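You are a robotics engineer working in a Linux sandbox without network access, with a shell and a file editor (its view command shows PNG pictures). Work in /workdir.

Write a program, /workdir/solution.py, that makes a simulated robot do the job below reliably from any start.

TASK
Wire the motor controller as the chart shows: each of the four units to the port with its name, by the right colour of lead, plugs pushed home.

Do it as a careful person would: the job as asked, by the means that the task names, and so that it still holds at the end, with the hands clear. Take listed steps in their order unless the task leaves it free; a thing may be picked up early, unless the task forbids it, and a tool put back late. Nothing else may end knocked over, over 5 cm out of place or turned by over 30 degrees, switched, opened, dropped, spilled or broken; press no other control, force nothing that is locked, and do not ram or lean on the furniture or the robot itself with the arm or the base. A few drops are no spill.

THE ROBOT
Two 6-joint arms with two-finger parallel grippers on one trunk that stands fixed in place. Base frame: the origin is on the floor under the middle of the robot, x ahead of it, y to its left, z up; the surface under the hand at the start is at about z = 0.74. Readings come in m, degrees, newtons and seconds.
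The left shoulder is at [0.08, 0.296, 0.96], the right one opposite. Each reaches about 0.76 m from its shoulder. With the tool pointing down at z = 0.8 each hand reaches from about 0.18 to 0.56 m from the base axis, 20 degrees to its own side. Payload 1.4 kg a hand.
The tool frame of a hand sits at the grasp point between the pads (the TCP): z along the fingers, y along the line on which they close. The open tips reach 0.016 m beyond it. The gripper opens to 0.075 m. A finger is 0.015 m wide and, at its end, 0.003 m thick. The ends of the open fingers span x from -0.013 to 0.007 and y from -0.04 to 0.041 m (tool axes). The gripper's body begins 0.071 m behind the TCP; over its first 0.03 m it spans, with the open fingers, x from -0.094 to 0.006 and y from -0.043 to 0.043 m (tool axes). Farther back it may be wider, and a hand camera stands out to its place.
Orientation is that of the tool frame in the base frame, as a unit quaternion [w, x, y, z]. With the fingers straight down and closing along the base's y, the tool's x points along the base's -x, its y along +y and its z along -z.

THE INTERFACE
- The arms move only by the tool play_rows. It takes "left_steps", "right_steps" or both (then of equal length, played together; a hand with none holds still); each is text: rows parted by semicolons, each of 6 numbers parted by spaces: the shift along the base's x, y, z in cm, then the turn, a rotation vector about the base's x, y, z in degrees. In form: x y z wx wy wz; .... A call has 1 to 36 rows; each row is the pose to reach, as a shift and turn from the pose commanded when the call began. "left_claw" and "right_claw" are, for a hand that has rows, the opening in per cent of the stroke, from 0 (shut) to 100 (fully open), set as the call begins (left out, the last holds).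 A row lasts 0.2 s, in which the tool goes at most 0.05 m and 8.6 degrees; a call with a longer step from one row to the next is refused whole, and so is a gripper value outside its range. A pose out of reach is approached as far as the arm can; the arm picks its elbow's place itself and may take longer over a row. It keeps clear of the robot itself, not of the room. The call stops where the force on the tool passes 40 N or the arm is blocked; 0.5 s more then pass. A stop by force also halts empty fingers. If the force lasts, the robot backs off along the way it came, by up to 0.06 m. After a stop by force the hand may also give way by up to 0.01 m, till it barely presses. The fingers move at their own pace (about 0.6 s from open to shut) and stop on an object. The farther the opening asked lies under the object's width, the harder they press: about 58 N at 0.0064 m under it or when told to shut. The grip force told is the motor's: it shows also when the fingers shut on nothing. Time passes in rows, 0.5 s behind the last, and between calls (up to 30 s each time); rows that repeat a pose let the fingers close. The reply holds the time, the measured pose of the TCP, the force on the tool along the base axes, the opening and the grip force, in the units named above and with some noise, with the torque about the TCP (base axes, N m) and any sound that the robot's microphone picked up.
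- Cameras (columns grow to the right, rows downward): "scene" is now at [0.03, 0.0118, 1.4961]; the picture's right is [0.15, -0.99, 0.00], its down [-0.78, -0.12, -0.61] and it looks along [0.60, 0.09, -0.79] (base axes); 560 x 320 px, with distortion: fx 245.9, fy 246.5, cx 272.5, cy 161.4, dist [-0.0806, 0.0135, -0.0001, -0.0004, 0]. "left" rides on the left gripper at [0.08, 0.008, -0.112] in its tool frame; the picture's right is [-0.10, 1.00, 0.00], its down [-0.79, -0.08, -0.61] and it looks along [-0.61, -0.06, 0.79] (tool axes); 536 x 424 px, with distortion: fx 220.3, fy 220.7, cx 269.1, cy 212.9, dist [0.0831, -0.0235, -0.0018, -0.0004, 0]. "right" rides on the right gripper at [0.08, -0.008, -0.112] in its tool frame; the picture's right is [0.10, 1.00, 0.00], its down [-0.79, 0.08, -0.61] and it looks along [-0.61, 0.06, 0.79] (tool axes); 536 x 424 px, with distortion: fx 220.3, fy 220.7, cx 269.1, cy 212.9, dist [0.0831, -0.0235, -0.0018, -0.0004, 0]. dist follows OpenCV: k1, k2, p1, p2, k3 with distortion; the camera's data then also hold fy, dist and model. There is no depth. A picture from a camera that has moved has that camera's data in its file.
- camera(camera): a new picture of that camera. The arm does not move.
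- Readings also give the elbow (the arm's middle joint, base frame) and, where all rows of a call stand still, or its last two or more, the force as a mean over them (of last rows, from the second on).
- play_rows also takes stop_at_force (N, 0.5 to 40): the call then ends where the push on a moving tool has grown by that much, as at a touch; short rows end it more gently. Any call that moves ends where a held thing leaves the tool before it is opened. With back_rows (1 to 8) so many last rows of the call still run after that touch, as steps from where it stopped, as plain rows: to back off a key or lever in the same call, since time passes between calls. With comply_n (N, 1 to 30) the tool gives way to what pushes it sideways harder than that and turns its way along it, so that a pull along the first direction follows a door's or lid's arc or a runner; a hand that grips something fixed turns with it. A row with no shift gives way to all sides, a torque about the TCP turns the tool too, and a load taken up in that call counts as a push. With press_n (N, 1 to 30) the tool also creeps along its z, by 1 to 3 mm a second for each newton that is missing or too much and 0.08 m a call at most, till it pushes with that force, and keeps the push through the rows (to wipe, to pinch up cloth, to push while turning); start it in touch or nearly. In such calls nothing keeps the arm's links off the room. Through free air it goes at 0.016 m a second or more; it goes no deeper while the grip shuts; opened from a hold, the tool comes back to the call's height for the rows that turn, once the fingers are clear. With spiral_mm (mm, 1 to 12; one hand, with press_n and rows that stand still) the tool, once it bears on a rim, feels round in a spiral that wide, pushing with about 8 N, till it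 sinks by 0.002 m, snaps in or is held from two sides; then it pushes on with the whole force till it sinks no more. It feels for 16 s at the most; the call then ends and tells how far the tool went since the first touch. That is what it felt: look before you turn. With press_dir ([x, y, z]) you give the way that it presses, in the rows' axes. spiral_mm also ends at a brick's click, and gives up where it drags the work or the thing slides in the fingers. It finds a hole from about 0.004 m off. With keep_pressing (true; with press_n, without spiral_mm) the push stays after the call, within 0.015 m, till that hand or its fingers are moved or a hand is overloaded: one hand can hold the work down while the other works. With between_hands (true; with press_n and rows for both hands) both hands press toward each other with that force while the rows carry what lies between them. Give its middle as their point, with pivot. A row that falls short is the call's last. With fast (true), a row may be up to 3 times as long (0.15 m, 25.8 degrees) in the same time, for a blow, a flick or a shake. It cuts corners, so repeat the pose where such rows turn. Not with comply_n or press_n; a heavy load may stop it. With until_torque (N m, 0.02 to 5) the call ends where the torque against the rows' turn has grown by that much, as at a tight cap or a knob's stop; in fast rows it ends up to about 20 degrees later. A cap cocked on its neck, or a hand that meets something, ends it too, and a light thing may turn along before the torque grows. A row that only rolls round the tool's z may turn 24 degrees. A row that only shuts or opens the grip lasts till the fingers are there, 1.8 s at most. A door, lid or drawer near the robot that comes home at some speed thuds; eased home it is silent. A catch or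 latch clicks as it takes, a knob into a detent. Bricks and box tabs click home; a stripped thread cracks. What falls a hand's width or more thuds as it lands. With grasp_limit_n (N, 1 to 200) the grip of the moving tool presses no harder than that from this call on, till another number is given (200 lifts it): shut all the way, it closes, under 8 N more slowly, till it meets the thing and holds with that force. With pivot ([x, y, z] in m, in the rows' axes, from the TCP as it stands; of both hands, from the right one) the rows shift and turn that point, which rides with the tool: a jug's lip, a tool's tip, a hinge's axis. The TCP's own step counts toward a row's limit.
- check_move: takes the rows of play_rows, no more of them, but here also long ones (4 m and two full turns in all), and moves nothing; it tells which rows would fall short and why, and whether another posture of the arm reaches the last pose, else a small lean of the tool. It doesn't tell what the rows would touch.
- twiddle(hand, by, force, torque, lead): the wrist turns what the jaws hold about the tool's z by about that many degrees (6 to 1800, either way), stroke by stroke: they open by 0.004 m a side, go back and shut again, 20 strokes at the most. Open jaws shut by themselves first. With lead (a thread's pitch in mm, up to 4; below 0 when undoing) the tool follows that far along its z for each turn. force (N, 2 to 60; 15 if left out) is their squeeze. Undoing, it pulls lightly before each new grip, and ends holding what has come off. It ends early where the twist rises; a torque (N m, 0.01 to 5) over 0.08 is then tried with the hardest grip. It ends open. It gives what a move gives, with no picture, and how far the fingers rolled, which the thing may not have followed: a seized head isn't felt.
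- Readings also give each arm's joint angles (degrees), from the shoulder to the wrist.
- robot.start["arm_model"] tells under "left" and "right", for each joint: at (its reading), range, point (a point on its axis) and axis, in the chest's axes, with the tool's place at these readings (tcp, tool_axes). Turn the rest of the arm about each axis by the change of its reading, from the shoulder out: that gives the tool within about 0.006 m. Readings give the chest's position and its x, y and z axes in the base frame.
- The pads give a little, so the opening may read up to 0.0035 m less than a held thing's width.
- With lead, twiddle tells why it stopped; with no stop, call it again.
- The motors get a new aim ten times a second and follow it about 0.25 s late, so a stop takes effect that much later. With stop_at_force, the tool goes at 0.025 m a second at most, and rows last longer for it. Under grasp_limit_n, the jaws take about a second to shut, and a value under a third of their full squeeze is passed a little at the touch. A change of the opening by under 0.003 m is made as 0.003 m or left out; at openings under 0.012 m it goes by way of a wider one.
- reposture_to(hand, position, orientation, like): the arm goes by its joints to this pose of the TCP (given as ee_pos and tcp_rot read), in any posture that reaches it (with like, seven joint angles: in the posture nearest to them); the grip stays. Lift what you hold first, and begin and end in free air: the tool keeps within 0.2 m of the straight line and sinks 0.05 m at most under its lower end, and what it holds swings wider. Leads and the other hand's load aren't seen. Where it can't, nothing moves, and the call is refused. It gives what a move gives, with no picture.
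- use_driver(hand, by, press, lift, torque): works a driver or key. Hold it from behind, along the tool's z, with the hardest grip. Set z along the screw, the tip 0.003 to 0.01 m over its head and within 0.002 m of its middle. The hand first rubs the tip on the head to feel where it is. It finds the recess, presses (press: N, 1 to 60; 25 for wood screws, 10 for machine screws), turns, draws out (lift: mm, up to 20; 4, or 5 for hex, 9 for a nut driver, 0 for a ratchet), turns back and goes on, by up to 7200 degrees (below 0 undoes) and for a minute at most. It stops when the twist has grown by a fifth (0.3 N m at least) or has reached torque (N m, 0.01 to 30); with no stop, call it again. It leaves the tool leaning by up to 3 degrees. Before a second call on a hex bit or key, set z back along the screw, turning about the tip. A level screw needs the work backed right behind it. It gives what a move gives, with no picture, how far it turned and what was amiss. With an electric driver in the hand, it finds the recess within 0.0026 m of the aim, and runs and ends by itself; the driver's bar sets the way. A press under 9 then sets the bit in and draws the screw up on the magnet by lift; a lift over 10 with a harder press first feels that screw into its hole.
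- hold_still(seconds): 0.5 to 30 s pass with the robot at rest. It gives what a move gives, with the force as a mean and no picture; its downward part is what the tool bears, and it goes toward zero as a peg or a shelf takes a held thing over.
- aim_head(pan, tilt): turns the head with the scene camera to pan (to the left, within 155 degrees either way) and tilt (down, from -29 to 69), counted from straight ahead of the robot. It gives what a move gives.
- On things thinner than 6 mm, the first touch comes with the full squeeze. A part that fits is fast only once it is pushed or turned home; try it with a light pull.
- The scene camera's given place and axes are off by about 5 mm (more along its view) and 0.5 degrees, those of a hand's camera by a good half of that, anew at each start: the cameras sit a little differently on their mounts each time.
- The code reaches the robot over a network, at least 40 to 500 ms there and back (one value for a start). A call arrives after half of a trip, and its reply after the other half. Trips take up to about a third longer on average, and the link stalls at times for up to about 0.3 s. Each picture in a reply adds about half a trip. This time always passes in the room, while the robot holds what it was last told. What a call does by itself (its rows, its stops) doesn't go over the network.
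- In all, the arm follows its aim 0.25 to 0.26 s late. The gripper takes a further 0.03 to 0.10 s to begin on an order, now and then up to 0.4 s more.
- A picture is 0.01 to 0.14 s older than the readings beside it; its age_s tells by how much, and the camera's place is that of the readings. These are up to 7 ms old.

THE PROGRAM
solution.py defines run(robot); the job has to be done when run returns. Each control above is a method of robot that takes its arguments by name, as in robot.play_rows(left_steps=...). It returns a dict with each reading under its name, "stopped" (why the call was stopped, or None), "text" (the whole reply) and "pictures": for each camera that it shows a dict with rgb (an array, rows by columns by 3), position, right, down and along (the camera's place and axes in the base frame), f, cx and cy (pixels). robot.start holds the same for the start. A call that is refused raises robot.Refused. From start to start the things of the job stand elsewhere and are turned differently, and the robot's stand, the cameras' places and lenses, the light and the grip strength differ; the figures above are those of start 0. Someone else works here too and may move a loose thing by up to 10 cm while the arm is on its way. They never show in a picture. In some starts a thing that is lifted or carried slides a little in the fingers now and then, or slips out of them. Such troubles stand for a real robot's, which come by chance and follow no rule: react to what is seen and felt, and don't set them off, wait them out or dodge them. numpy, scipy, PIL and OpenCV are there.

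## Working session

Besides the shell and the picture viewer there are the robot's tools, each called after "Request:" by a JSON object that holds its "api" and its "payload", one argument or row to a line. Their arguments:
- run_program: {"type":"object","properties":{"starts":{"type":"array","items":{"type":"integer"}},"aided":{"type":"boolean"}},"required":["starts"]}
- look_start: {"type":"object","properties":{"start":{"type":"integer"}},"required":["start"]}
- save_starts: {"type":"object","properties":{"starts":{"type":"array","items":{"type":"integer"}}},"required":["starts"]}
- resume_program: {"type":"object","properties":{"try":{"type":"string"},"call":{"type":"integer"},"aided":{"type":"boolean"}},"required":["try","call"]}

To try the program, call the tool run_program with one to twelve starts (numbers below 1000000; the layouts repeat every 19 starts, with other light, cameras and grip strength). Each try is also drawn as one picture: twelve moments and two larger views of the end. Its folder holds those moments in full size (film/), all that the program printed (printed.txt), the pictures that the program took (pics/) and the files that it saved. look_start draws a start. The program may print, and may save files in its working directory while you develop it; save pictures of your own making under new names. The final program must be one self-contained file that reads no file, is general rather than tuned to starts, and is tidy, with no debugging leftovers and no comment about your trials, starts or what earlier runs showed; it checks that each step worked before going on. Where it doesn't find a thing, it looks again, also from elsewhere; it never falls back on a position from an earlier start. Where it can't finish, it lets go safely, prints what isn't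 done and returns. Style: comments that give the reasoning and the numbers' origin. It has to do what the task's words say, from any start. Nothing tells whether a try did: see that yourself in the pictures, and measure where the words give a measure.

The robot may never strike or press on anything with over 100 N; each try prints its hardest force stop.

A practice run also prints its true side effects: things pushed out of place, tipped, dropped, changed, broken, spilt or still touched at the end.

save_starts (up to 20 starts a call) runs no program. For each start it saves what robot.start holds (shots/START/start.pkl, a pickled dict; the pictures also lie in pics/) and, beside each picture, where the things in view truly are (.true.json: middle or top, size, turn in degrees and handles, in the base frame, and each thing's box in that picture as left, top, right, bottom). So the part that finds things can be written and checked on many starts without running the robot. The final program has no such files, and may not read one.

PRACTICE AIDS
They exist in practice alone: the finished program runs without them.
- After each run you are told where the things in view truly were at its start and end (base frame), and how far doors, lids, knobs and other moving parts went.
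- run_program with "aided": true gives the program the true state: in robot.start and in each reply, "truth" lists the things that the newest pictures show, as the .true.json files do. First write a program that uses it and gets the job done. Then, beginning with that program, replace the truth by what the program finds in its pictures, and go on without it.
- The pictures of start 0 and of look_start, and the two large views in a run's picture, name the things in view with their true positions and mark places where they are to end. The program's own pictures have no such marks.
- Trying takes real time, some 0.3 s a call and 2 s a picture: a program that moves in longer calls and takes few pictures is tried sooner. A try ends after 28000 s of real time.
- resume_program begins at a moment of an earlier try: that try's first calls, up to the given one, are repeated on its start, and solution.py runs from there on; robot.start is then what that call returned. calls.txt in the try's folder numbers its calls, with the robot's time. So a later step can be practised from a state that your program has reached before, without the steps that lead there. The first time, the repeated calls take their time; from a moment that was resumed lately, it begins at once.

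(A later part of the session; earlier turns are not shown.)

```bash
cd /workdir && wc -l src/*.py dev/* && cat src/a_geom.py src/b_vision.py
```

```text
  167 src/a_geom.py
  267 src/b_vision.py
  186 src/c_arm.py
  132 src/d_plan.py
  361 src/e_job.py
   75 dev/ba.py
   95 dev/base0.py
   12 dev/build.py
   50 dev/devtail.py
   37 dev/errfit.py
    9 dev/fits.py
    3 dev/log.sh
   17 dev/mont.py
    6 dev/resume.py
   81 dev/sfm.py
    8 dev/show.py
   22 dev/sub.py
   22 dev/t_cal.py
   24 dev/t_e2.py
   33 dev/t_edge.py
   14 dev/t_fit.py
    9 dev/t_scene.py
   30 dev/vis.py
 1660 total
"""Wire four units to their ports on the motor controller, as the chart shows.

The head camera finds the row of boxes and reads the chart. As the hands lie some degrees from
where they are read, each arm then calibrates itself on the sockets' rings. Lead by lead, each plug
is taken from the table, stood upright, aimed with both hand cameras, felt into its socket and
pushed till it snaps.

Lengths are in m and angles in degrees; a pose is a 4 x 4 matrix. Unless said otherwise, places are
in the bench frame: on the table under the middle of the four ports, x away from the robot, z up.
"""
from collections import Counter, namedtuple
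from functools import lru_cache
from itertools import permutations, product

import cv2
import numpy as np
from numpy.linalg import inv, norm
from scipy.optimize import least_squares
from scipy.spatial import cKDTree
from scipy.spatial.transform import Rotation

# ------------------------------------------------------------------------------------- the parts
# The boxes are screwed down as one rigid row. Its dimensions, and the plug's, were triangulated
# from hand camera pictures; where the row stands is found anew each time.
UNITS = ("LAMP", "KEYS", "WHEEL", "PEDAL")      # names from left to right, on bench and chart alike
PORTS = ("PEDAL", "LAMP", "WHEEL", "KEYS")
SOCKET_NAMES = [name + " unit" for name in UNITS] + [name + " port" for name in PORTS]
SOCKETS = np.array([(-.0058, .2990, .035), (-.0058, .1962, .030),
                    (-.0058, -.1890, .040), (-.0058, -.2884, .050),
                    (0, .0776, .060), (0, .0259, .060), (0, -.0259, .060), (0, -.0776, .060)])
BOXES = np.array([[(-.045, .269, 0), (.065, .329, .035)],       # two opposite corners: LAMP
                  [(-.045, .157, 0), (.065, .235, .030)],       # KEYS
                  [(-.045, -.218, 0), (.065, -.160, .040)],     # WHEEL
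                  [(-.045, -.320, 0), (.065, -.256, .050)],     # PEDAL
                  [(-.045, -.120, 0), (.065, .120, .060)]])     # controller
BOX_REDS = (1.1, .65, .25, .25, .3)             # their red channel, as a share of the table's
FITTINGS = np.array([[(.015, .163, .030), (.060, .229, .036)],      # keys and display
                     [(.022, -.211, .040), (.066, -.167, .058)],    # wheel
                     [(.030, .285, .035), (.090, .385, .110)],      # lamp on its neck
                     [(.035, -.120, .060), (.065, .120, .068)]])    # cooling fins
TABS = np.array([[(-.067, y - .011, 0), (-.045, y + .011, .005)] for y in BOXES[:, :, 1].mean(1)])
SEATED = SOCKETS[:, None] + [(-.008, -.008, 0), (.008, .008, .05)]  # what a plugged-in plug fills
BACKDROP = np.array([(.15, -.6, 0), (.5, .6, .3)])                  # the chart stands in here
TABLE_Z = .74                                   # in the base frame, as the task gives it
# A plug's body is a rounded square bar; its frame lies mid-body, with z toward the pin.
PLUG_RADIUS, PLUG_HALF, PIN_TIP, CONE_END = .007, .0133, .0213, -.027
CABLE_LENGTH = .49
HUES = {"red": 0, "yellow": 24, "green": 67, "blue": 110}       # OpenCV's scale, 0 to 180

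X, Y, Z = np.eye(3)


class Trouble(Exception):
    """A step did not work out."""


# -------------------------------------------------------------------------------------- geometry
def frame(place=(0, 0, 0), turn=(0, 0, 0)):
    """The pose, or stack of poses, with this origin and rotation vector."""
    turn = np.radians(turn)
    pose = np.zeros(turn.shape[:-1] + (4, 4))
    pose[..., :3, :3] = Rotation.from_rotvec(turn).as_matrix()
    pose[..., :3, 3] = place
    pose[..., 3, 3] = 1
    return pose


def apply(pose, points):
    return np.asarray(points) @ pose[:3, :3].T + pose[:3, 3]


def unit(vector):
    return vector / norm(vector, axis=-1, keepdims=True)


def heading(vector):
    return np.degrees(np.arctan2(vector[1], vector[0]))


def angle(a, b):
    return np.degrees(np.arccos(np.clip(unit(a) @ unit(b), -1, 1)))


def gap(start, end):
    """The shift and the turn that lead from one pose to another, as six numbers."""
    turn = Rotation.from_matrix(end[:3, :3] @ start[:3, :3].T).as_rotvec()
    return np.r_[end[:3, 3] - start[:3, 3], np.degrees(turn)]


def moved(pose, step):
    """The pose after a shift (three numbers), or after a shift and a turn (six)."""
    step = np.r_[step, 0, 0, 0]
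    result = frame(turn=step[3:6]) @ pose
    result[:3, 3] = pose[:3, 3] + step[:3]
    return result


def tool_pose(place, yaw, lean, roll=0):
    """Fingers down, then leaning toward the heading yaw and, by roll, to the left of it."""
    return frame(place, yaw * Z) @ frame(turn=roll * X) @ frame(turn=(180 - lean) * Y)


def lying_plug(place, yaw):
    """A level plug whose pin points toward the heading yaw."""
    return frame(place, yaw * Z) @ frame(turn=90 * Y)


def grid(*axes):
    return np.stack(np.meshgrid(*axes, indexing="ij"), -1)


def corners(box, grow=0):
    return grid(*np.transpose([box[0] - grow, box[1] + grow])).reshape(-1, 3)


# ------------------------------------------------------------------------------------ kinematics
# Link lengths and joint ranges as in robot.start["arm_model"], without its fixed third joint.
UPPER_ARM, FOREARM, WRIST, CRANK = .264, .2522, .074, 13.76
FLANGE_TO_TCP = np.array([.044, 0, .1666])
JOINT_LOW = np.array([-148, -88, 28, -88, 2, -118])     # the elbow stays 14 short of stretched
JOINT_HIGH = np.array([173, 118, 175, 88, 178, 118])


def shoulder(side):
    return np.array([.06, .3 * side, .96])


def forward(side, joints):
    """TCP poses (base frame) for rows of joint angles, and the lever of the hand's weight about
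    each joint."""
    links = (shoulder(side), .02 * X, UPPER_ARM * Z, FOREARM * Z, WRIST * Z, 0 * Z)
    axes = (-side * Z, Y, Y, Y, -side * X, -side * Z)
    pose, hinges = np.eye(4), []
    for link, axis, turn in zip(links, axes, (joints - (0, 0, CRANK, -CRANK, 90, 0)).T):
        pose = pose @ frame(link, np.outer(turn, axis))
        hinges.append((pose[:, :3, 3], pose[:, :3, :3] @ axis))
    weight_at = pose[:, :3, 3] + .05 * pose[:, :3, 2]
    levers = [np.cross(weight_at - point, axis)[:, 2] for point, axis in hinges]
    return pose @ frame(FLANGE_TO_TCP), np.transpose(levers)


def inverse(side, pose):
    """Joint angles for a TCP pose (base frame); out of reach, the elbow comes out stretched."""
    flange = apply(pose, -FLANGE_TO_TCP) - shoulder(side)
    swing = np.arctan2(flange[1], flange[0])
    ahead = np.array([np.cos(swing), np.sin(swing), 0])
    tool_x, tool_y, tool_z = pose[:3, :3].T
    pitch = np.arctan2(tool_z @ ahead, tool_z[2]) % (2 * np.pi)
    aside = np.arcsin(np.clip(tool_z[1] * ahead[0] - tool_z[0] * ahead[1], -1, 1))
    out, up = flange @ ahead - .02 - WRIST * np.sin(pitch), flange[2] - WRIST * np.cos(pitch)
    cosine = (out ** 2 + up ** 2 - UPPER_ARM ** 2 - FOREARM ** 2) / (2 * UPPER_ARM * FOREARM)
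    bend = np.arccos(np.clip(cosine, -1, 1))
    lift = np.arctan2(out, up) - np.arctan2(FOREARM * np.sin(bend),
                                            UPPER_ARM + FOREARM * np.cos(bend))
    elbow = bend + np.radians(CRANK)
    unrolled_x = ahead * np.cos(pitch) - Z * np.sin(pitch)
    roll = np.arctan2(unrolled_x @ tool_y, unrolled_x @ tool_x)
    return np.degrees([-side * swing, lift, elbow, pitch - lift - elbow,
                       np.pi / 2 + side * aside, side * roll])


def slopes(function, at, step=1e-3):
    """A function's value and its Jacobian, by differences."""
    value = function(at)
    return value, np.stack([(function(at + d) - value) / step for d in np.eye(len(at)) * step], -1)


# ---------------------------------------------------------------------------------------- vision
class View:
    """A white-balanced picture with its camera's lens and pose."""

    def __init__(self, picture):
        rgb = np.asarray(picture["rgb"], np.float32)
        high, low = rgb.max(2), rgb.min(2)
        pale = rgb[(low > .6 * high) & (high > 60) & (high < 250)]      # table, wall and paper
        cast = pale.sum(0) + 1
        self.rgb = np.minimum(rgb / cast, 255 / cast.max()) * cast.mean()   # glare stays white
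        self.grey = self.rgb.mean(2)
        self.lens = np.array([[picture["f"], 0, picture["cx"]],
                              [0, picture["fy"], picture["cy"]], [0, 0, 1]], float)
        self.distortion = np.array(picture["dist"], float)
        axes = Rotation.from_matrix(np.transpose([picture[k] for k in ("right", "down", "along")]))
        self.pose = frame(picture["position"], np.degrees(axes.as_rotvec()))
        self.rings = {}                                                 # socket number: pixel

    def project(self, points, pose=None):
        pose = self.pose if pose is None else pose
        seen = (points - pose[..., None, :3, 3]) @ pose[..., :3, :3]
        x, y = np.moveaxis(seen[..., :2] / np.maximum(seen[..., 2:], 1e-3), -1, 0)
        k1, k2, p1, p2, k3 = self.distortion
        r = np.minimum(x * x + y * y, 3.2)              # the polynomial folds back farther out
        gain = 1 + r * (k1 + r * (k2 + r * k3)) + 2 * np.clip(p1 * y + p2 * x, -.1, .1)
        bent = np.stack([x * gain + p2 * r, y * gain + p1 * r], -1)
        return bent * self.lens.diagonal()[:2] + self.lens[:2, 2]

    def ray(self, pixel):
        flat = cv2.undistortPoints(np.reshape(pixel, (1, 1, 2)), self.lens, self.distortion)
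        return unit(self.pose[:3, :3] @ np.r_[flat.ravel(), 1])

    def shows(self, pixels, border=4):
        size = np.array(self.grey.shape[::-1])
        return np.all((pixels > border) & (pixels < size - 1 - border), -1)

    def sample(self, image, points):
        """What an image of this view holds at a 2-D array of points in space."""
        return read_pixels(image, self.project(points))

    def paint(self, image, points, value):
        """Fill the outline of a convex body."""
        outline = np.clip(self.project(points), -2000, 2000).astype(np.float32)
        cv2.fillConvexPoly(image, np.int32(cv2.convexHull(outline) * 16), value, shift=4)

    def chroma(self, colour):
        """How much of the colour each pixel holds; at an edge it goes with the share covered."""
        hue = cv2.cvtColor(self.rgb, cv2.COLOR_RGB2HSV)[..., 0] / 2
        off = np.abs((hue - HUES[colour] + 90) % 180 - 90)
        width = 11 if colour in ("red", "yellow") else 20       # these two are only 24 apart
        return np.ptp(self.rgb, axis=2) * np.clip((width - off) / 4, 0, 1)

    def purity(self, colour):
        """The colour's saturation, which hardly depends on light and shade."""
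        return self.chroma(colour) / (self.rgb.max(2) + 15)     # 15 grey levels mute dark grain


def read_pixels(image, pixels):
    return cv2.remap(image, np.clip(pixels, -9, 9999).astype(np.float32), None, cv2.INTER_CUBIC)


def find_bench(view):
    """The bench frame in the base frame, and how well a drawing of the boxes matches there."""
    cell, level = .003, TABLE_Z + .04
    xs, ys = np.arange(-.12, .065, cell), np.arange(-.37, .37, cell)
    wide_xs, wide_ys = np.arange(.2, .85, cell), np.arange(-.7, .7, cell)
    bench, score = frame((.5, 0, TABLE_Z)), -1
    yaw = 0
    for turns in (np.arange(-24, 25, 4), np.arange(-3, 3.1, .5)):
        drawing = np.ones_like(view.grey)
        for box, red in zip(BOXES, BOX_REDS):
            view.paint(drawing, apply(bench, corners(box)), .6 * red)   # the sides lie in shade
            view.paint(drawing, apply(bench, corners(box)[1::2]), red)
        pattern = view.sample(drawing, apply(bench, grid(xs, ys, level - TABLE_Z)[:, :, 0]))
        matches = []
        for turn in yaw + turns:
            plane = apply(frame(turn=turn * Z), grid(wide_xs, wide_ys, level)[:, :, 0])
            fit = cv2.matchTemplate(view.sample(view.rgb[..., 0], plane), pattern,
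                                    cv2.TM_CCOEFF_NORMED)
            matches.append((fit.max(), turn, *np.unravel_index(fit.argmax(), fit.shape)))
        score, yaw, i, j = max(matches)
        bench = frame(turn=yaw * Z) @ frame((wide_xs[i] - xs[0], wide_ys[j] - ys[0], TABLE_Z))
    return bench, score


def read_chart(view):
    """For each colour the two sockets that its line on the chart joins, or None if unclear.

    The lines leave the four units, and enter the four ports, as upright stubs at even spacing.
    Each way to give the four names a colour is scored by how well both rows of stubs fit it.
    """
    cell = .004                                         # on an upright plane behind the boxes
    plane = grid(.22, np.arange(.4, -.4, -cell), np.arange(0, .25, cell))[0].swapaxes(0, 1)
    stubs = {}
    for colour in HUES:
        chroma = view.sample(view.chroma(colour), plane)
        thin = cv2.morphologyEx(chroma, cv2.MORPH_TOPHAT, np.ones((1, 7)))
        upright = cv2.erode(cv2.dilate(thin, np.ones((1, 4))), np.ones((5, 1)))
        stubs[colour] = np.minimum(upright / max(.6 * upright.max(), 15), 1)

    def row_fit(colours, pitches):
        return max(sum(np.roll(stubs[colour], (round(k * pitch * slope), -round(k * pitch)), (0, 1))
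                       for k, colour in enumerate(colours)).max()
                   for pitch in pitches / cell for slope in np.arange(-.32, .33, .08))

    # On that plane the units are about 98 mm apart and the ports 66 mm.
    spread = np.linspace(.85, 1.15, 7)
    scores = sorted((row_fit(order, .098 * spread)
                     + row_fit([order[UNITS.index(name)] for name in PORTS], .066 * spread), order)
                    for order in permutations(HUES))
    (second, _), (best, order) = scores[-2:]
    DBG['chart'] = (round(best, 1), round(second, 1), order); say('chart', DBG['chart']) #DBG
    if best < 5 or best < second + 1:                   # of 8 stubs
        return None
    return {colour: (k, len(UNITS) + PORTS.index(UNITS[k])) for k, colour in enumerate(order)}


def ring_candidates(view, socket, reach):
    """Pixels near a socket's expected place that look like a dark hole in a bright ring."""
    cell = .0005
    offsets = np.arange(-reach, reach, cell)
    patch = view.sample(view.grey, socket + grid(offsets, offsets, 0)[:, :, 0])
    radius = np.hypot(*np.mgrid[-13:14, -13:14]) * cell
    disc = np.float32(radius < .0062)                   # well inside the 18 mm ring
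    pattern = np.clip((radius - .002) / .0017, 0, 1)    # the hole and its chamfer
    pattern = (pattern - np.average(pattern, weights=disc)) * disc
    total, squares, match = (cv2.filter2D(image, -1, kernel) for image, kernel in
                             ((patch, disc), (patch ** 2, disc), (patch, pattern / norm(pattern))))
    score = match / np.sqrt(np.maximum(squares - total ** 2 / disc.sum(), 0) + disc.sum() * 5 ** 2)
    peaks = (score == cv2.dilate(score, np.ones((9, 9)))) & (score > .72)
    found = []
    for i, j in np.argwhere(peaks[14:-14, 14:-14]) + 14:
        fine = [(a - c) / (a - 2 * b + c - 1e-9) / 2
                for a, b, c in (score[i - 1:i + 2, j], score[i, j - 1:j + 2])]
        pixel = view.project(socket + np.r_[offsets[[i, j]] + cell * np.array(fine), 0])[0]
        if view.shows(pixel, 10):
            found.append(pixel)
    return found


def match_rings(candidates, expected, covariance):
    """The largest set of (socket, pixel) pairs that one error of the camera's pose explains.

    The ports look alike and an uncalibrated arm can be off by their pitch, so each pair is tried
    as a seed and grown by the pair that agrees best with those taken before.
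    """
    def surprise(pairs):
        rows = [2 * socket + k for socket in pairs for k in (0, 1)]
        miss = np.concatenate(list(pairs.values())) - expected[rows]
        return miss @ np.linalg.solve(covariance[np.ix_(rows, rows)], miss)

    def merit(pairs):
        return 16 * len(pairs) - surprise(pairs) if pairs else 0        # 16: four sigma a ring

    best = {}
    for seed in candidates:
        pairs, grown = None, dict([seed])
        while grown is not pairs:
            pairs = grown
            grown = max([pairs] + [{**pairs, socket: pixel} for socket, pixel in candidates
                                   if socket not in pairs], key=merit)
        best = max(best, pairs, key=merit)
    return best


def outline_points(view, plug):
    """Points of the body (plug's frame) that lie on its outline, and the outline's normals."""
    turns = np.linspace(0, 2 * np.pi, 40, endpoint=False)
    rim = np.c_[np.cos(turns), np.sin(turns), 0 * turns]
    rim *= PLUG_RADIUS / norm(rim, 3.6, axis=1, keepdims=True)      # corners rounded by 4 mm
    along_rim = np.roll(rim, -1, 0) - np.roll(rim, 1, 0)
    eye = apply(inv(plug), view.pose[:3, 3])
    aside = np.cross(unit((rim - eye) * (1, 1, 0)), eye)[:, 2]
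    spots = [(rim[k] + z * Z, .001 * Z)
             for k in (aside.argmin(), aside.argmax()) for z in np.linspace(-.0115, .0115, 12)]
    aside = np.abs(aside) / np.abs(aside).max()
    for end in (-1, 1):
        in_view = end * eye[2] > PLUG_HALF              # then the far rim makes the outline
        cone = in_view and end < 0                      # which the cone hides in the middle
        part = ((rim @ eye < 0) == in_view) & (aside >= .6 * cone) & (aside < (.92 if cone else .75))
        spots += zip(rim[part] + end * PLUG_HALF * Z, along_rim[part])
    points, tangents = map(np.array, zip(*spots))
    pixels = view.project(apply(plug, points))
    normals = unit(view.project(apply(plug, points + tangents)) - pixels)[:, ::-1] * (1, -1)
    outward = np.sum(normals * (pixels - view.project(plug[:3, 3])), 1, keepdims=True)
    return points, normals * np.sign(outward)


def fit_plug(views, colour, guess, doubt, hidden=None):
    """Fit the body's outline to the colour's edges in some views.

    doubt is the guess's uncertainty in its own axes: three shifts (mm) and two turns. hidden tells
    which points a view cannot see. Returns the pose and, for each view, the share of the outline
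    that was found.
    """
    def posed(x):
        return guess @ frame(x[:3] / 1000, (x[3], x[4], 0))

    def misses(x):
        return [np.sum((view.project(apply(posed(x), points)) - edges) * normals, 1)
                for view, points, normals, edges, _ in found]

    # Shade moves the chroma's edge inward and blur the purity's outward: take their mean.
    images = [cv2.GaussianBlur(np.sqrt(view.chroma(colour) * view.purity(colour)), (0, 0), .7)
              for view in views]
    x = np.zeros(5)
    for reach in (8, 6, 4, 3, 2):                       # pixels to either side of the outline
        steps = np.arange(-reach, reach + .01, .1)
        found = []
        for view, image in zip(views, images):
            points, normals = outline_points(view, posed(x))
            places = apply(posed(x), points)
            across = view.project(places)[:, None] + normals[:, None] * steps[:, None]
            inner, outer = (read_pixels(image, across + way * normals[:, None]) for way in (-1, 1))
            drop = inner - outer
            edges = across[np.arange(len(drop)), drop.argmax(1)]
            shown = view.shows(edges) & (~hidden(view, places) if hidden else True)
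            keep = shown & (drop.max(1) > max(.5, .3 * np.median(drop.max(1))))
            found.append((view, points[keep], normals[keep], edges[keep], max(shown.sum(), 10)))
        # Neighbouring edge points share their errors, so each counts as good to 0.6 pixels only.
        x = least_squares(lambda x: np.concatenate([m / .6 for m in misses(x)] + [x / doubt]), x,
                          loss="cauchy", f_scale=reach / 2, max_nfev=15).x
    DBG['fit'] = found, misses(x) #DBG
    return posed(x), [np.sum(np.abs(m) < 1) / f[-1] for m, f in zip(misses(x), found)]


def open_table(view, image, seated, level=0):
    """The image without what the boxes and seated plugs hide of a surface at that height."""
    image = image.copy()
    for box in (*BOXES, *FITTINGS[:2], *SEATED[list(seated)]):
        if box[1, 2] > level:
            view.paint(image, np.maximum(corners(box, .003), (-9, -9, level)), 0)
    return image


def find_plugs(view, colour, seated=()):
    """Poses of the plugs of this colour that lie on the table or on a box, the clearest first."""
    cell, area = .001, np.array([(-.32, -.62, 0), (.11, .62, 0)])
    purity, found = view.purity(colour), []
    disc = cv2.getStructuringElement(cv2.MORPH_ELLIPSE, (9, 9))     # fits a plug but no cable
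    # On the blue box a blue plug does not show.
    for low, high in (area, *(np.delete(BOXES, 2, 0) if colour == "blue" else BOXES)):
        plane = grid(np.arange(low[0], high[0], cell), np.arange(low[1], high[1], cell),
                     high[2] + PLUG_RADIUS)[:, :, 0]
        top = cv2.blur(view.sample(open_table(view, purity, seated, high[2]), plane), (3, 3))
        thick = cv2.morphologyEx(top, cv2.MORPH_OPEN, disc, borderValue=0)
        count, labels = cv2.connectedComponents(np.uint8(thick > .3))
        for label in range(1, count):
            blob = (labels == label) & (thick > .6 * thick[labels == label].max())
            if not 150 < blob.sum() < 1100:                         # a plug covers 430 square mm
                continue
            middle = plane[blob].mean(0)
            axis = np.linalg.svd(plane[blob] - middle, full_matrices=False)[2][0]
            # The cable leaves by a black cone, the darker of the two ends.
            beyond = np.outer((.018, .020, .022, .024), axis)
            ahead, behind = view.sample(view.grey, middle + np.stack([beyond, -beyond])).mean(1)
            plug = lying_plug(middle, heading(axis if ahead > behind else -axis))
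            found.append((thick[blob].mean() * min(blob.sum(), 400), plug))
    return [plug for _, plug in sorted(found, key=lambda item: -item[0])]


def find_cable(view, colour, seated):
    """Points, 2 mm apart, where a lead of this colour lies on the table."""
    plane = grid(np.arange(-.29, .11, .002), np.arange(-.59, .59, .002), .003)[:, :, 0]
    return plane[view.sample(open_table(view, view.purity(colour), seated), plane) > .25]
```

```bash
cd /workdir && cat src/c_arm.py src/d_plan.py
```

```text
# ------------------------------------------------------------------------------------------ arms
# How an arm differs from its readings: the mean and spread of each error, as fitted to camera
# tours over the sockets. They only start the calibration, which finds each arm's own values.
ERROR_MEAN, ERROR_SPREAD = np.transpose([
    (0, 1), (0, .6), (0, .5), (0, 5), (.5, 1.5), (0, 3),        # the joints' zeros
    (1.2, 1), (.5, 1), (2.7, 1.5), (2, 1.5),                    # sag of joints 2 to 5, per m of lever
    (.22, .1), (.22, .1),                                       # play of joints 4 and 5
    (0, 15), (0, 10), (-10, 6), (0, .4), (-1.5, .5), (0, .5),   # the arm's foot: mm and degrees
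    (0, 2), (0, 2), (0, 3), (0, .3), (0, .3), (0, .3)])         # the camera's mount, likewise
JITTER = np.array([.0005] * 3 + [.12] * 3)      # what that model leaves unexplained in one picture
STIFFNESS = np.array([400, 400, 300, 11, 11, 11])       # N m per radian, from deflection under load
STROKE = .075


class Link:
    """Passes calls on to the robot and keeps its latest readings and the sounds it heard."""

    def __init__(self, robot):
        self.robot, self.readings, self.sounds = robot, dict(robot.start), ""

    def call(self, control, **arguments):
        try:
            reply = getattr(self.robot, control)(**arguments)
        except self.robot.Refused as refusal:
            raise Trouble(f"{control} was refused: {refusal}") from refusal
        self.readings.update(reply)
        self.sounds += str(reply.get("heard") or "")
        if reply["stopped"]:
            raise Trouble(reply["stopped"])
        return reply

    def view(self, camera):
        return View(self.call("camera", camera=camera)["pictures"][camera])


class Arm:
    """One arm, steered in the bench frame through a model of its errors that each look refines."""

    def __init__(self, link, name):
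        self.link, self.name, self.side = link, name, 1 if name == "left" else -1
        self.mount = inv(self.read_pose()) @ View(link.readings["pictures"][name]).pose
        self.base = np.eye(4)                   # the base in the bench frame, once that is found
        self.errors = np.zeros(len(ERROR_MEAN))         # in spreads from the mean
        self.doubt = np.eye(len(ERROR_MEAN))            # their covariance
        self.sightings = []
        self.opening = STROKE
        self.held = None                        # the pose of a plug in the fingers (tool frame)

    def read(self, key):
        return self.link.readings[self.name + "_" + key]

    def read_pose(self):
        turn = Rotation.from_quat(np.roll(self.read("tcp_rot"), -1)).as_rotvec()
        return frame(self.read("ee_pos"), np.degrees(turn))

    def parts(self, errors):
        zeros, sag, play, foot, mount = np.split(ERROR_MEAN + ERROR_SPREAD * errors, (6, 10, 12, 18))
        pivot = shoulder(self.side)
        return (zeros, np.r_[0, sag, 0], np.r_[0, 0, 0, play, 0],
                self.base @ frame(pivot + foot[:3] / 1000, foot[3:]) @ frame(-pivot),
                self.mount @ frame(mount[:3] / 1000, mount[3:]))

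    def model(self, joints, errors):
        """The true poses of the hand and of its camera for rows of joint readings."""
        zeros, sag, play, foot, mount = self.parts(errors)
        levers = forward(self.side, joints + zeros)[1]
        joints = joints + zeros + sag * levers + play * np.tanh(levers / .012)
        hands = foot @ forward(self.side, joints)[0]
        return hands, hands @ mount

    @property
    def pose(self):
        return self.model(inverse(self.side, self.read_pose())[None], self.errors)[0][0]

    def joints_for(self, poses):
        """Joint readings for some poses; the small sag and play are left to settle()."""
        zeros, _, _, foot, _ = self.parts(self.errors)
        return np.array([inverse(self.side, pose) for pose in inv(foot) @ np.array(poses)]) - zeros

    def reaches(self, *poses, spare=3):
        joints = self.joints_for(poses)
        return np.all((joints > JOINT_LOW + spare) & (joints < JOINT_HIGH - spare))

    def bearing(self, place):
        return heading(place - apply(self.base, shoulder(self.side)))

    def look(self):
        """A picture with its true pose; the rings in it also improve the calibration."""
        view = self.link.view(self.name)
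        joints = inverse(self.side, view.pose @ inv(self.mount))

        def camera(x):
            hands, cameras = self.model(joints[None], x[6:])
            return moved(hands[0], x[:6] * JITTER) @ inv(hands[0]) @ cameras[0]

        def ring_pixels(x):
            return view.project(SOCKETS, camera(x)).ravel()

        state = np.r_[np.zeros(6), self.errors]
        view.pose = camera(state)
        before = view.pose #DBG
        expected, jacobian = slopes(ring_pixels, state)
        by_jitter, by_errors = jacobian[:, :6], jacobian[:, 6:]
        noise = .25 ** 2 * np.eye(len(expected)) + by_jitter @ by_jitter.T
        candidates = [(k, pixel) for k, socket in enumerate(SOCKETS)
                      if angle(view.pose[:3, 3] - socket, Z) < 78       # flatter, the hole is a line
                      and norm(view.pose[:3, 3] - socket) < .4          # farther, it is a dot
                      for pixel in ring_candidates(view, socket, .04 if self.sightings else .1)]
        view.rings = match_rings(candidates, expected,
                                 2 * noise + by_errors @ self.doubt @ by_errors.T)
        if len(view.rings) < (3 if len(self.sightings) < 3 else 1):     # at first, one may be chance
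            view.rings = {}
        if view.rings:
            rows = [2 * socket + k for socket in view.rings for k in (0, 1)]
            pixels, whiten = np.zeros(len(expected)), np.zeros_like(noise)
            pixels[rows] = np.concatenate(list(view.rings.values()))
            whiten[np.ix_(rows, rows)] = inv(np.linalg.cholesky(noise[np.ix_(rows, rows)]))
            self.sightings.append((joints, pixels, whiten))
            self.calibrate(view)
            miss = whiten @ (pixels - ring_pixels(np.r_[np.zeros(6), self.errors]))
            view.pose = camera(np.r_[(whiten @ by_jitter).T @ miss, self.errors])
        spy_view(self, view, before) #DBG
        return view

    def calibrate(self, view):
        """Fit the errors to all rings seen so far; the view only lends its lens."""
        joints, pixels, whiten = map(np.array, zip(*self.sightings))

        def misses(errors):
            miss = view.project(SOCKETS, self.model(joints, errors)[1]).reshape(pixels.shape) - pixels
            return np.r_[np.einsum("nij,nj->ni", whiten, miss).ravel(), errors]

        fit = least_squares(misses, self.errors, loss="soft_l1", f_scale=3, max_nfev=12, ftol=1e-4)
        self.errors, self.doubt = fit.x, inv(fit.jac.T @ fit.jac)

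    def play(self, joints, opening=None):
        """Run through rows of joint angles, the first of which stands for the present command."""
        self.opening = self.opening if opening is None else opening
        poses = forward(self.side, np.asarray(joints))[0]
        for first in range(0, len(poses) - 1, 36):
            rows = [gap(poses[first], pose) * (100, 100, 100, 1, 1, 1)
                    for pose in poses[first + 1:first + 37]]
            steps = "; ".join(" ".join(f"{value:.3f}" for value in row) for row in rows)
            self.link.call("play_rows", **{self.name + "_steps": steps,
                                           self.name + "_claw": 100 * self.opening / STROKE})

    def route(self, start, end, step=.035):
        """Poses one row apart: in a straight line, or by the joints where that leaves the reach."""
        whole = gap(start, end)
        count = int(max(norm(whole[:3]) / step, norm(whole[3:]) / 7)) + 1
        poses = [moved(start, share * whole) for share in np.linspace(0, 1, count + 1)]
        if self.reaches(*poses, spare=0):
            return poses
        zeros, _, _, foot, _ = self.parts(self.errors)
        first, last = self.joints_for([start, end]) + zeros
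        count = int(np.abs(last - first) @ (3, 3, 2, 1.2, 1.2, 1.2) / 9) + 1    # inner joints count most
        return list(foot @ forward(self.side, np.linspace(first, last, count + 1))[0])

    def go(self, goal, step=.035, opening=None):
        if not self.reaches(goal, spare=0):
            raise Trouble(f"out of the {self.name} arm's reach")
        self.play(self.joints_for(self.route(self.pose, goal, step) + [goal]), opening)

    def settle(self, goal, within, step=.01):
        """Go, and correct by the readings what the joints' friction leaves."""
        for _ in range(5):
            self.go(goal, step)
            if norm(gap(self.pose, goal)[:3]) < within:
                return

    def grip(self, opening):
        """Set the fingers, wait for them (0.6 s and up to 0.5 s of delay) and tell their width."""
        self.play(self.joints_for([self.pose] * 5), opening)
        return self.read("grip_width")

    def pressing(self, pose, force):
        """The joint command that holds this pose against an upward force.

        The wrist is forty times softer than the elbow, so a command straight down would only tip
        the hand. Here each joint is led by just as much as the force will push it back.
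        """
        joints = self.joints_for([pose])[0]
        rise = slopes(lambda q: forward(self.side, q[None])[0][0, 2, 3], joints)[1]
        return joints - np.degrees(np.degrees(rise) * force / STIFFNESS)


# -------------------------------------------------------------------------------------- planning
# A finger is a wedge (tool frame): its face toward the camera runs along z, its back slopes away
# at 49 degrees, and it thickens from 3 mm at the tip to 30 mm at the root.
TIP = np.array([-.003, 0, .016])
SLIM = .026                                     # an opening that leaves 6 mm beside a plug
Grasp = namedtuple("Grasp", "arm pose opening ready")   # ready: the plug can be stood up from it


@lru_cache
def hand_points(opening):
    """Points on the fingers, the gripper's body, the wrist and the camera (tool frame)."""
    points = [TIP + share * (root - TIP) + (tip_x * (1 - share), y, 0)
              for share in np.linspace(0, 1, 14) ** 1.4
              for tip_x, root in ((0, (-.079, 0, -.049)), (.003, (-.04, 0, -.06)),
                                  (.006, (.005, 0, -.069)))
              for y in np.outer((-1, 1), opening / 2 + np.array([0, .003 + .027 * share])).ravel()]
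    bodies = (grid(np.linspace(-.094, .006, 5), np.linspace(-.046, .046, 5), (-.071, -.101)),
              grid((-.084, -.044, -.004), (-.04, 0, .04), (-.14, -.17, -.2)),
              grid((.04, .07, .105), (-.03, 0, .03), (-.098, -.14)))
    return np.vstack([points] + [body.reshape(-1, 3) for body in bodies])


def in_fingers(hand, points, narrow, wide):
    """Which points the fingers cover, 1 mm to spare, on their way between two openings."""
    x, y, z = np.moveaxis(apply(inv(hand), points), -1, 0)
    back = TIP[2] + .001 - z
    return ((back > 0) & (back < .09) & (x < .005) & (x > TIP[0] - 1.17 * back)
            & (np.abs(y) >= narrow / 2) & (np.abs(y) < wide / 2 + .003 + .33 * back))


class Obstacles:
    """The boxes with all that stands on them, some loose plugs and some points of cable."""

    def __init__(self, seated, plugs=(), cables=(), more=()):
        boxes = (*BOXES, *FITTINGS, *TABS, BACKDROP, *SEATED[list(seated)], *np.array(more))
        self.frames = inv([frame(box.mean(0)) for box in boxes] + list(plugs))
        self.halves = np.array([(box[1] - box[0]) / 2 for box in boxes]
                               + [(PLUG_RADIUS, PLUG_RADIUS, PIN_TIP)] * len(plugs))
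        self.cables = np.vstack([np.zeros((0, 3)), *cables])

    def distance(self, points):
        local = points @ self.frames[:, :3, :3].swapaxes(1, 2) + self.frames[:, None, :3, 3]
        beyond = np.abs(local) - self.halves[:, None]
        return (norm(np.maximum(beyond, 0), axis=2) + np.minimum(beyond.max(2), 0)).min()

    def clearance(self, poses, opening):
        return self.distance(np.vstack([apply(pose, hand_points(opening)) for pose in poses]))


def backed(pose, distance):
    return pose @ frame(-distance * Z)


def lifted(pose, height):
    return moved(pose, max(height - pose[2, 3], 0) * Z)


def grasp_pose(place, floor, yaw, lean, roll, opening):
    """The hand astride a place, with its lower fingertip down at the height floor."""
    pose = tool_pose(place, yaw, lean, roll) @ frame(-TIP)
    across = np.cross(pose[:3, 1], frame(turn=yaw * Z)[:3, 0])
    lowest = apply(pose, hand_points(opening))[:, 2].min()
    return moved(pose, across * (floor - lowest) / across[2])


def usable(grasp, obstacles, room):
    """Whether the hand can come and go along its fingers, with so much room."""
    way = [backed(grasp.pose, distance) for distance in (0, .012, .025, .04, .06)]
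    return grasp.arm.reaches(way[0], way[-1]) and obstacles.clearance(way, grasp.opening) > room


def snagged(grasp, obstacles, spare=0):
    """How many points of other leads' cables lie where the fingers close."""
    return in_fingers(grasp.pose, obstacles.cables, 0, grasp.opening + 2 * spare).sum()


def ready_grasps(arms, plug):
    """Grasps from which a plug on the table can be stood up, the best first.

    The fingers come from the cable's side and make about 58 degrees with the plug. At 49 their
    backs would lie on the table; past 62 the camera would touch it at the low sockets. The pads
    square the plug as they close, so they may start a little askew or rolled.
    """
    options = sorted(product((0, -10, 10), (0, -8, 8, -15, 15), (0, 3)),
                     key=lambda option: np.abs(option) @ (1, 1, 2))
    for arm, (askew, roll, steeper) in product(arms, options):
        opening = SLIM + .003 * bool(askew)
        pose = grasp_pose(plug[:3, 3], 0, heading(-plug[:3, 2]) + askew, 58 + steeper - 90, roll,
                          opening)
        yield Grasp(arm, pose, opening, True)


def moving_grasps(arms, plug):
    """Grasps from above, only to lay a plug down elsewhere, the best first."""
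    floor = plug[2, 3] - PLUG_RADIUS
    options = sorted(product((0, -12, 12, -24, 24), (0, -15, 15, -30, 30), (0, -.007, .007)),
                     key=lambda option: np.abs(option) @ (2, 1, 3000))
    for (roll, lean, along), arm, flip in product(options, arms, (180, 0)):
        pose = grasp_pose(apply(plug, along * Z), floor + .0045 * (roll == 0) + .001,
                          heading(plug[:3, 2]) + flip, lean, roll, .022)
        yield Grasp(arm, pose, .022, False)


def upright(held, socket, yaw, offset, tilt=(0, 0)):
    """The hand's pose that stands a held plug on its pin, at an offset (mm: ahead, left, up) from
    a socket, and with a tilt about the first two of these axes."""
    hand = tool_pose((0, 0, 0), 0, angle(held[:3, 2], Z))
    hand = frame(turn=np.degrees(np.cross((hand @ held)[:3, 2], -Z))) @ hand
    hand = moved(hand, -apply(hand @ held, PIN_TIP * Z))
    return frame(SOCKETS[socket], yaw * Z) @ frame(np.array(offset) / 1000, (*tilt, 0)) @ hand


def watching_pose(arm, place, worker):
    """Where the free hand's camera sees a place from as far to the worker's side as it can."""
    busy = cKDTree(apply(worker, hand_points(SLIM)))
    options = sorted(product((85, 75, 65, 55, 45), (.18, .21, .24, .27, .3, .34, .38)),
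                     key=lambda option: option[1] / np.sin(np.radians(option[0])) ** 2)
    for aside, distance in options:
        around = frame(turn=(heading(worker[:3, 2]) - arm.side * aside) * Z)
        eye = place + apply(around, (-distance, 0, .15))
        for lean, swivel in product((35, 45), (0, 15, 30)):
            hand = tool_pose(eye, arm.bearing(eye) - arm.side * swivel, lean)
            hand = hand @ frame(-arm.mount[:3, 3])
            x, y, z = apply(inv(hand @ arm.mount), place)
            points = apply(hand, hand_points(0))
            if (abs(x) < .7 * z and -.8 * z < y < -.22 * z      # the fingers hide the lower half
                    and arm.reaches(hand) and busy.query(points)[0].min() > .045
                    and points[:, 0].max() < BACKDROP[0, 0]):
                return hand
    raise Trouble(f"the {arm.name} camera cannot watch the socket")
```

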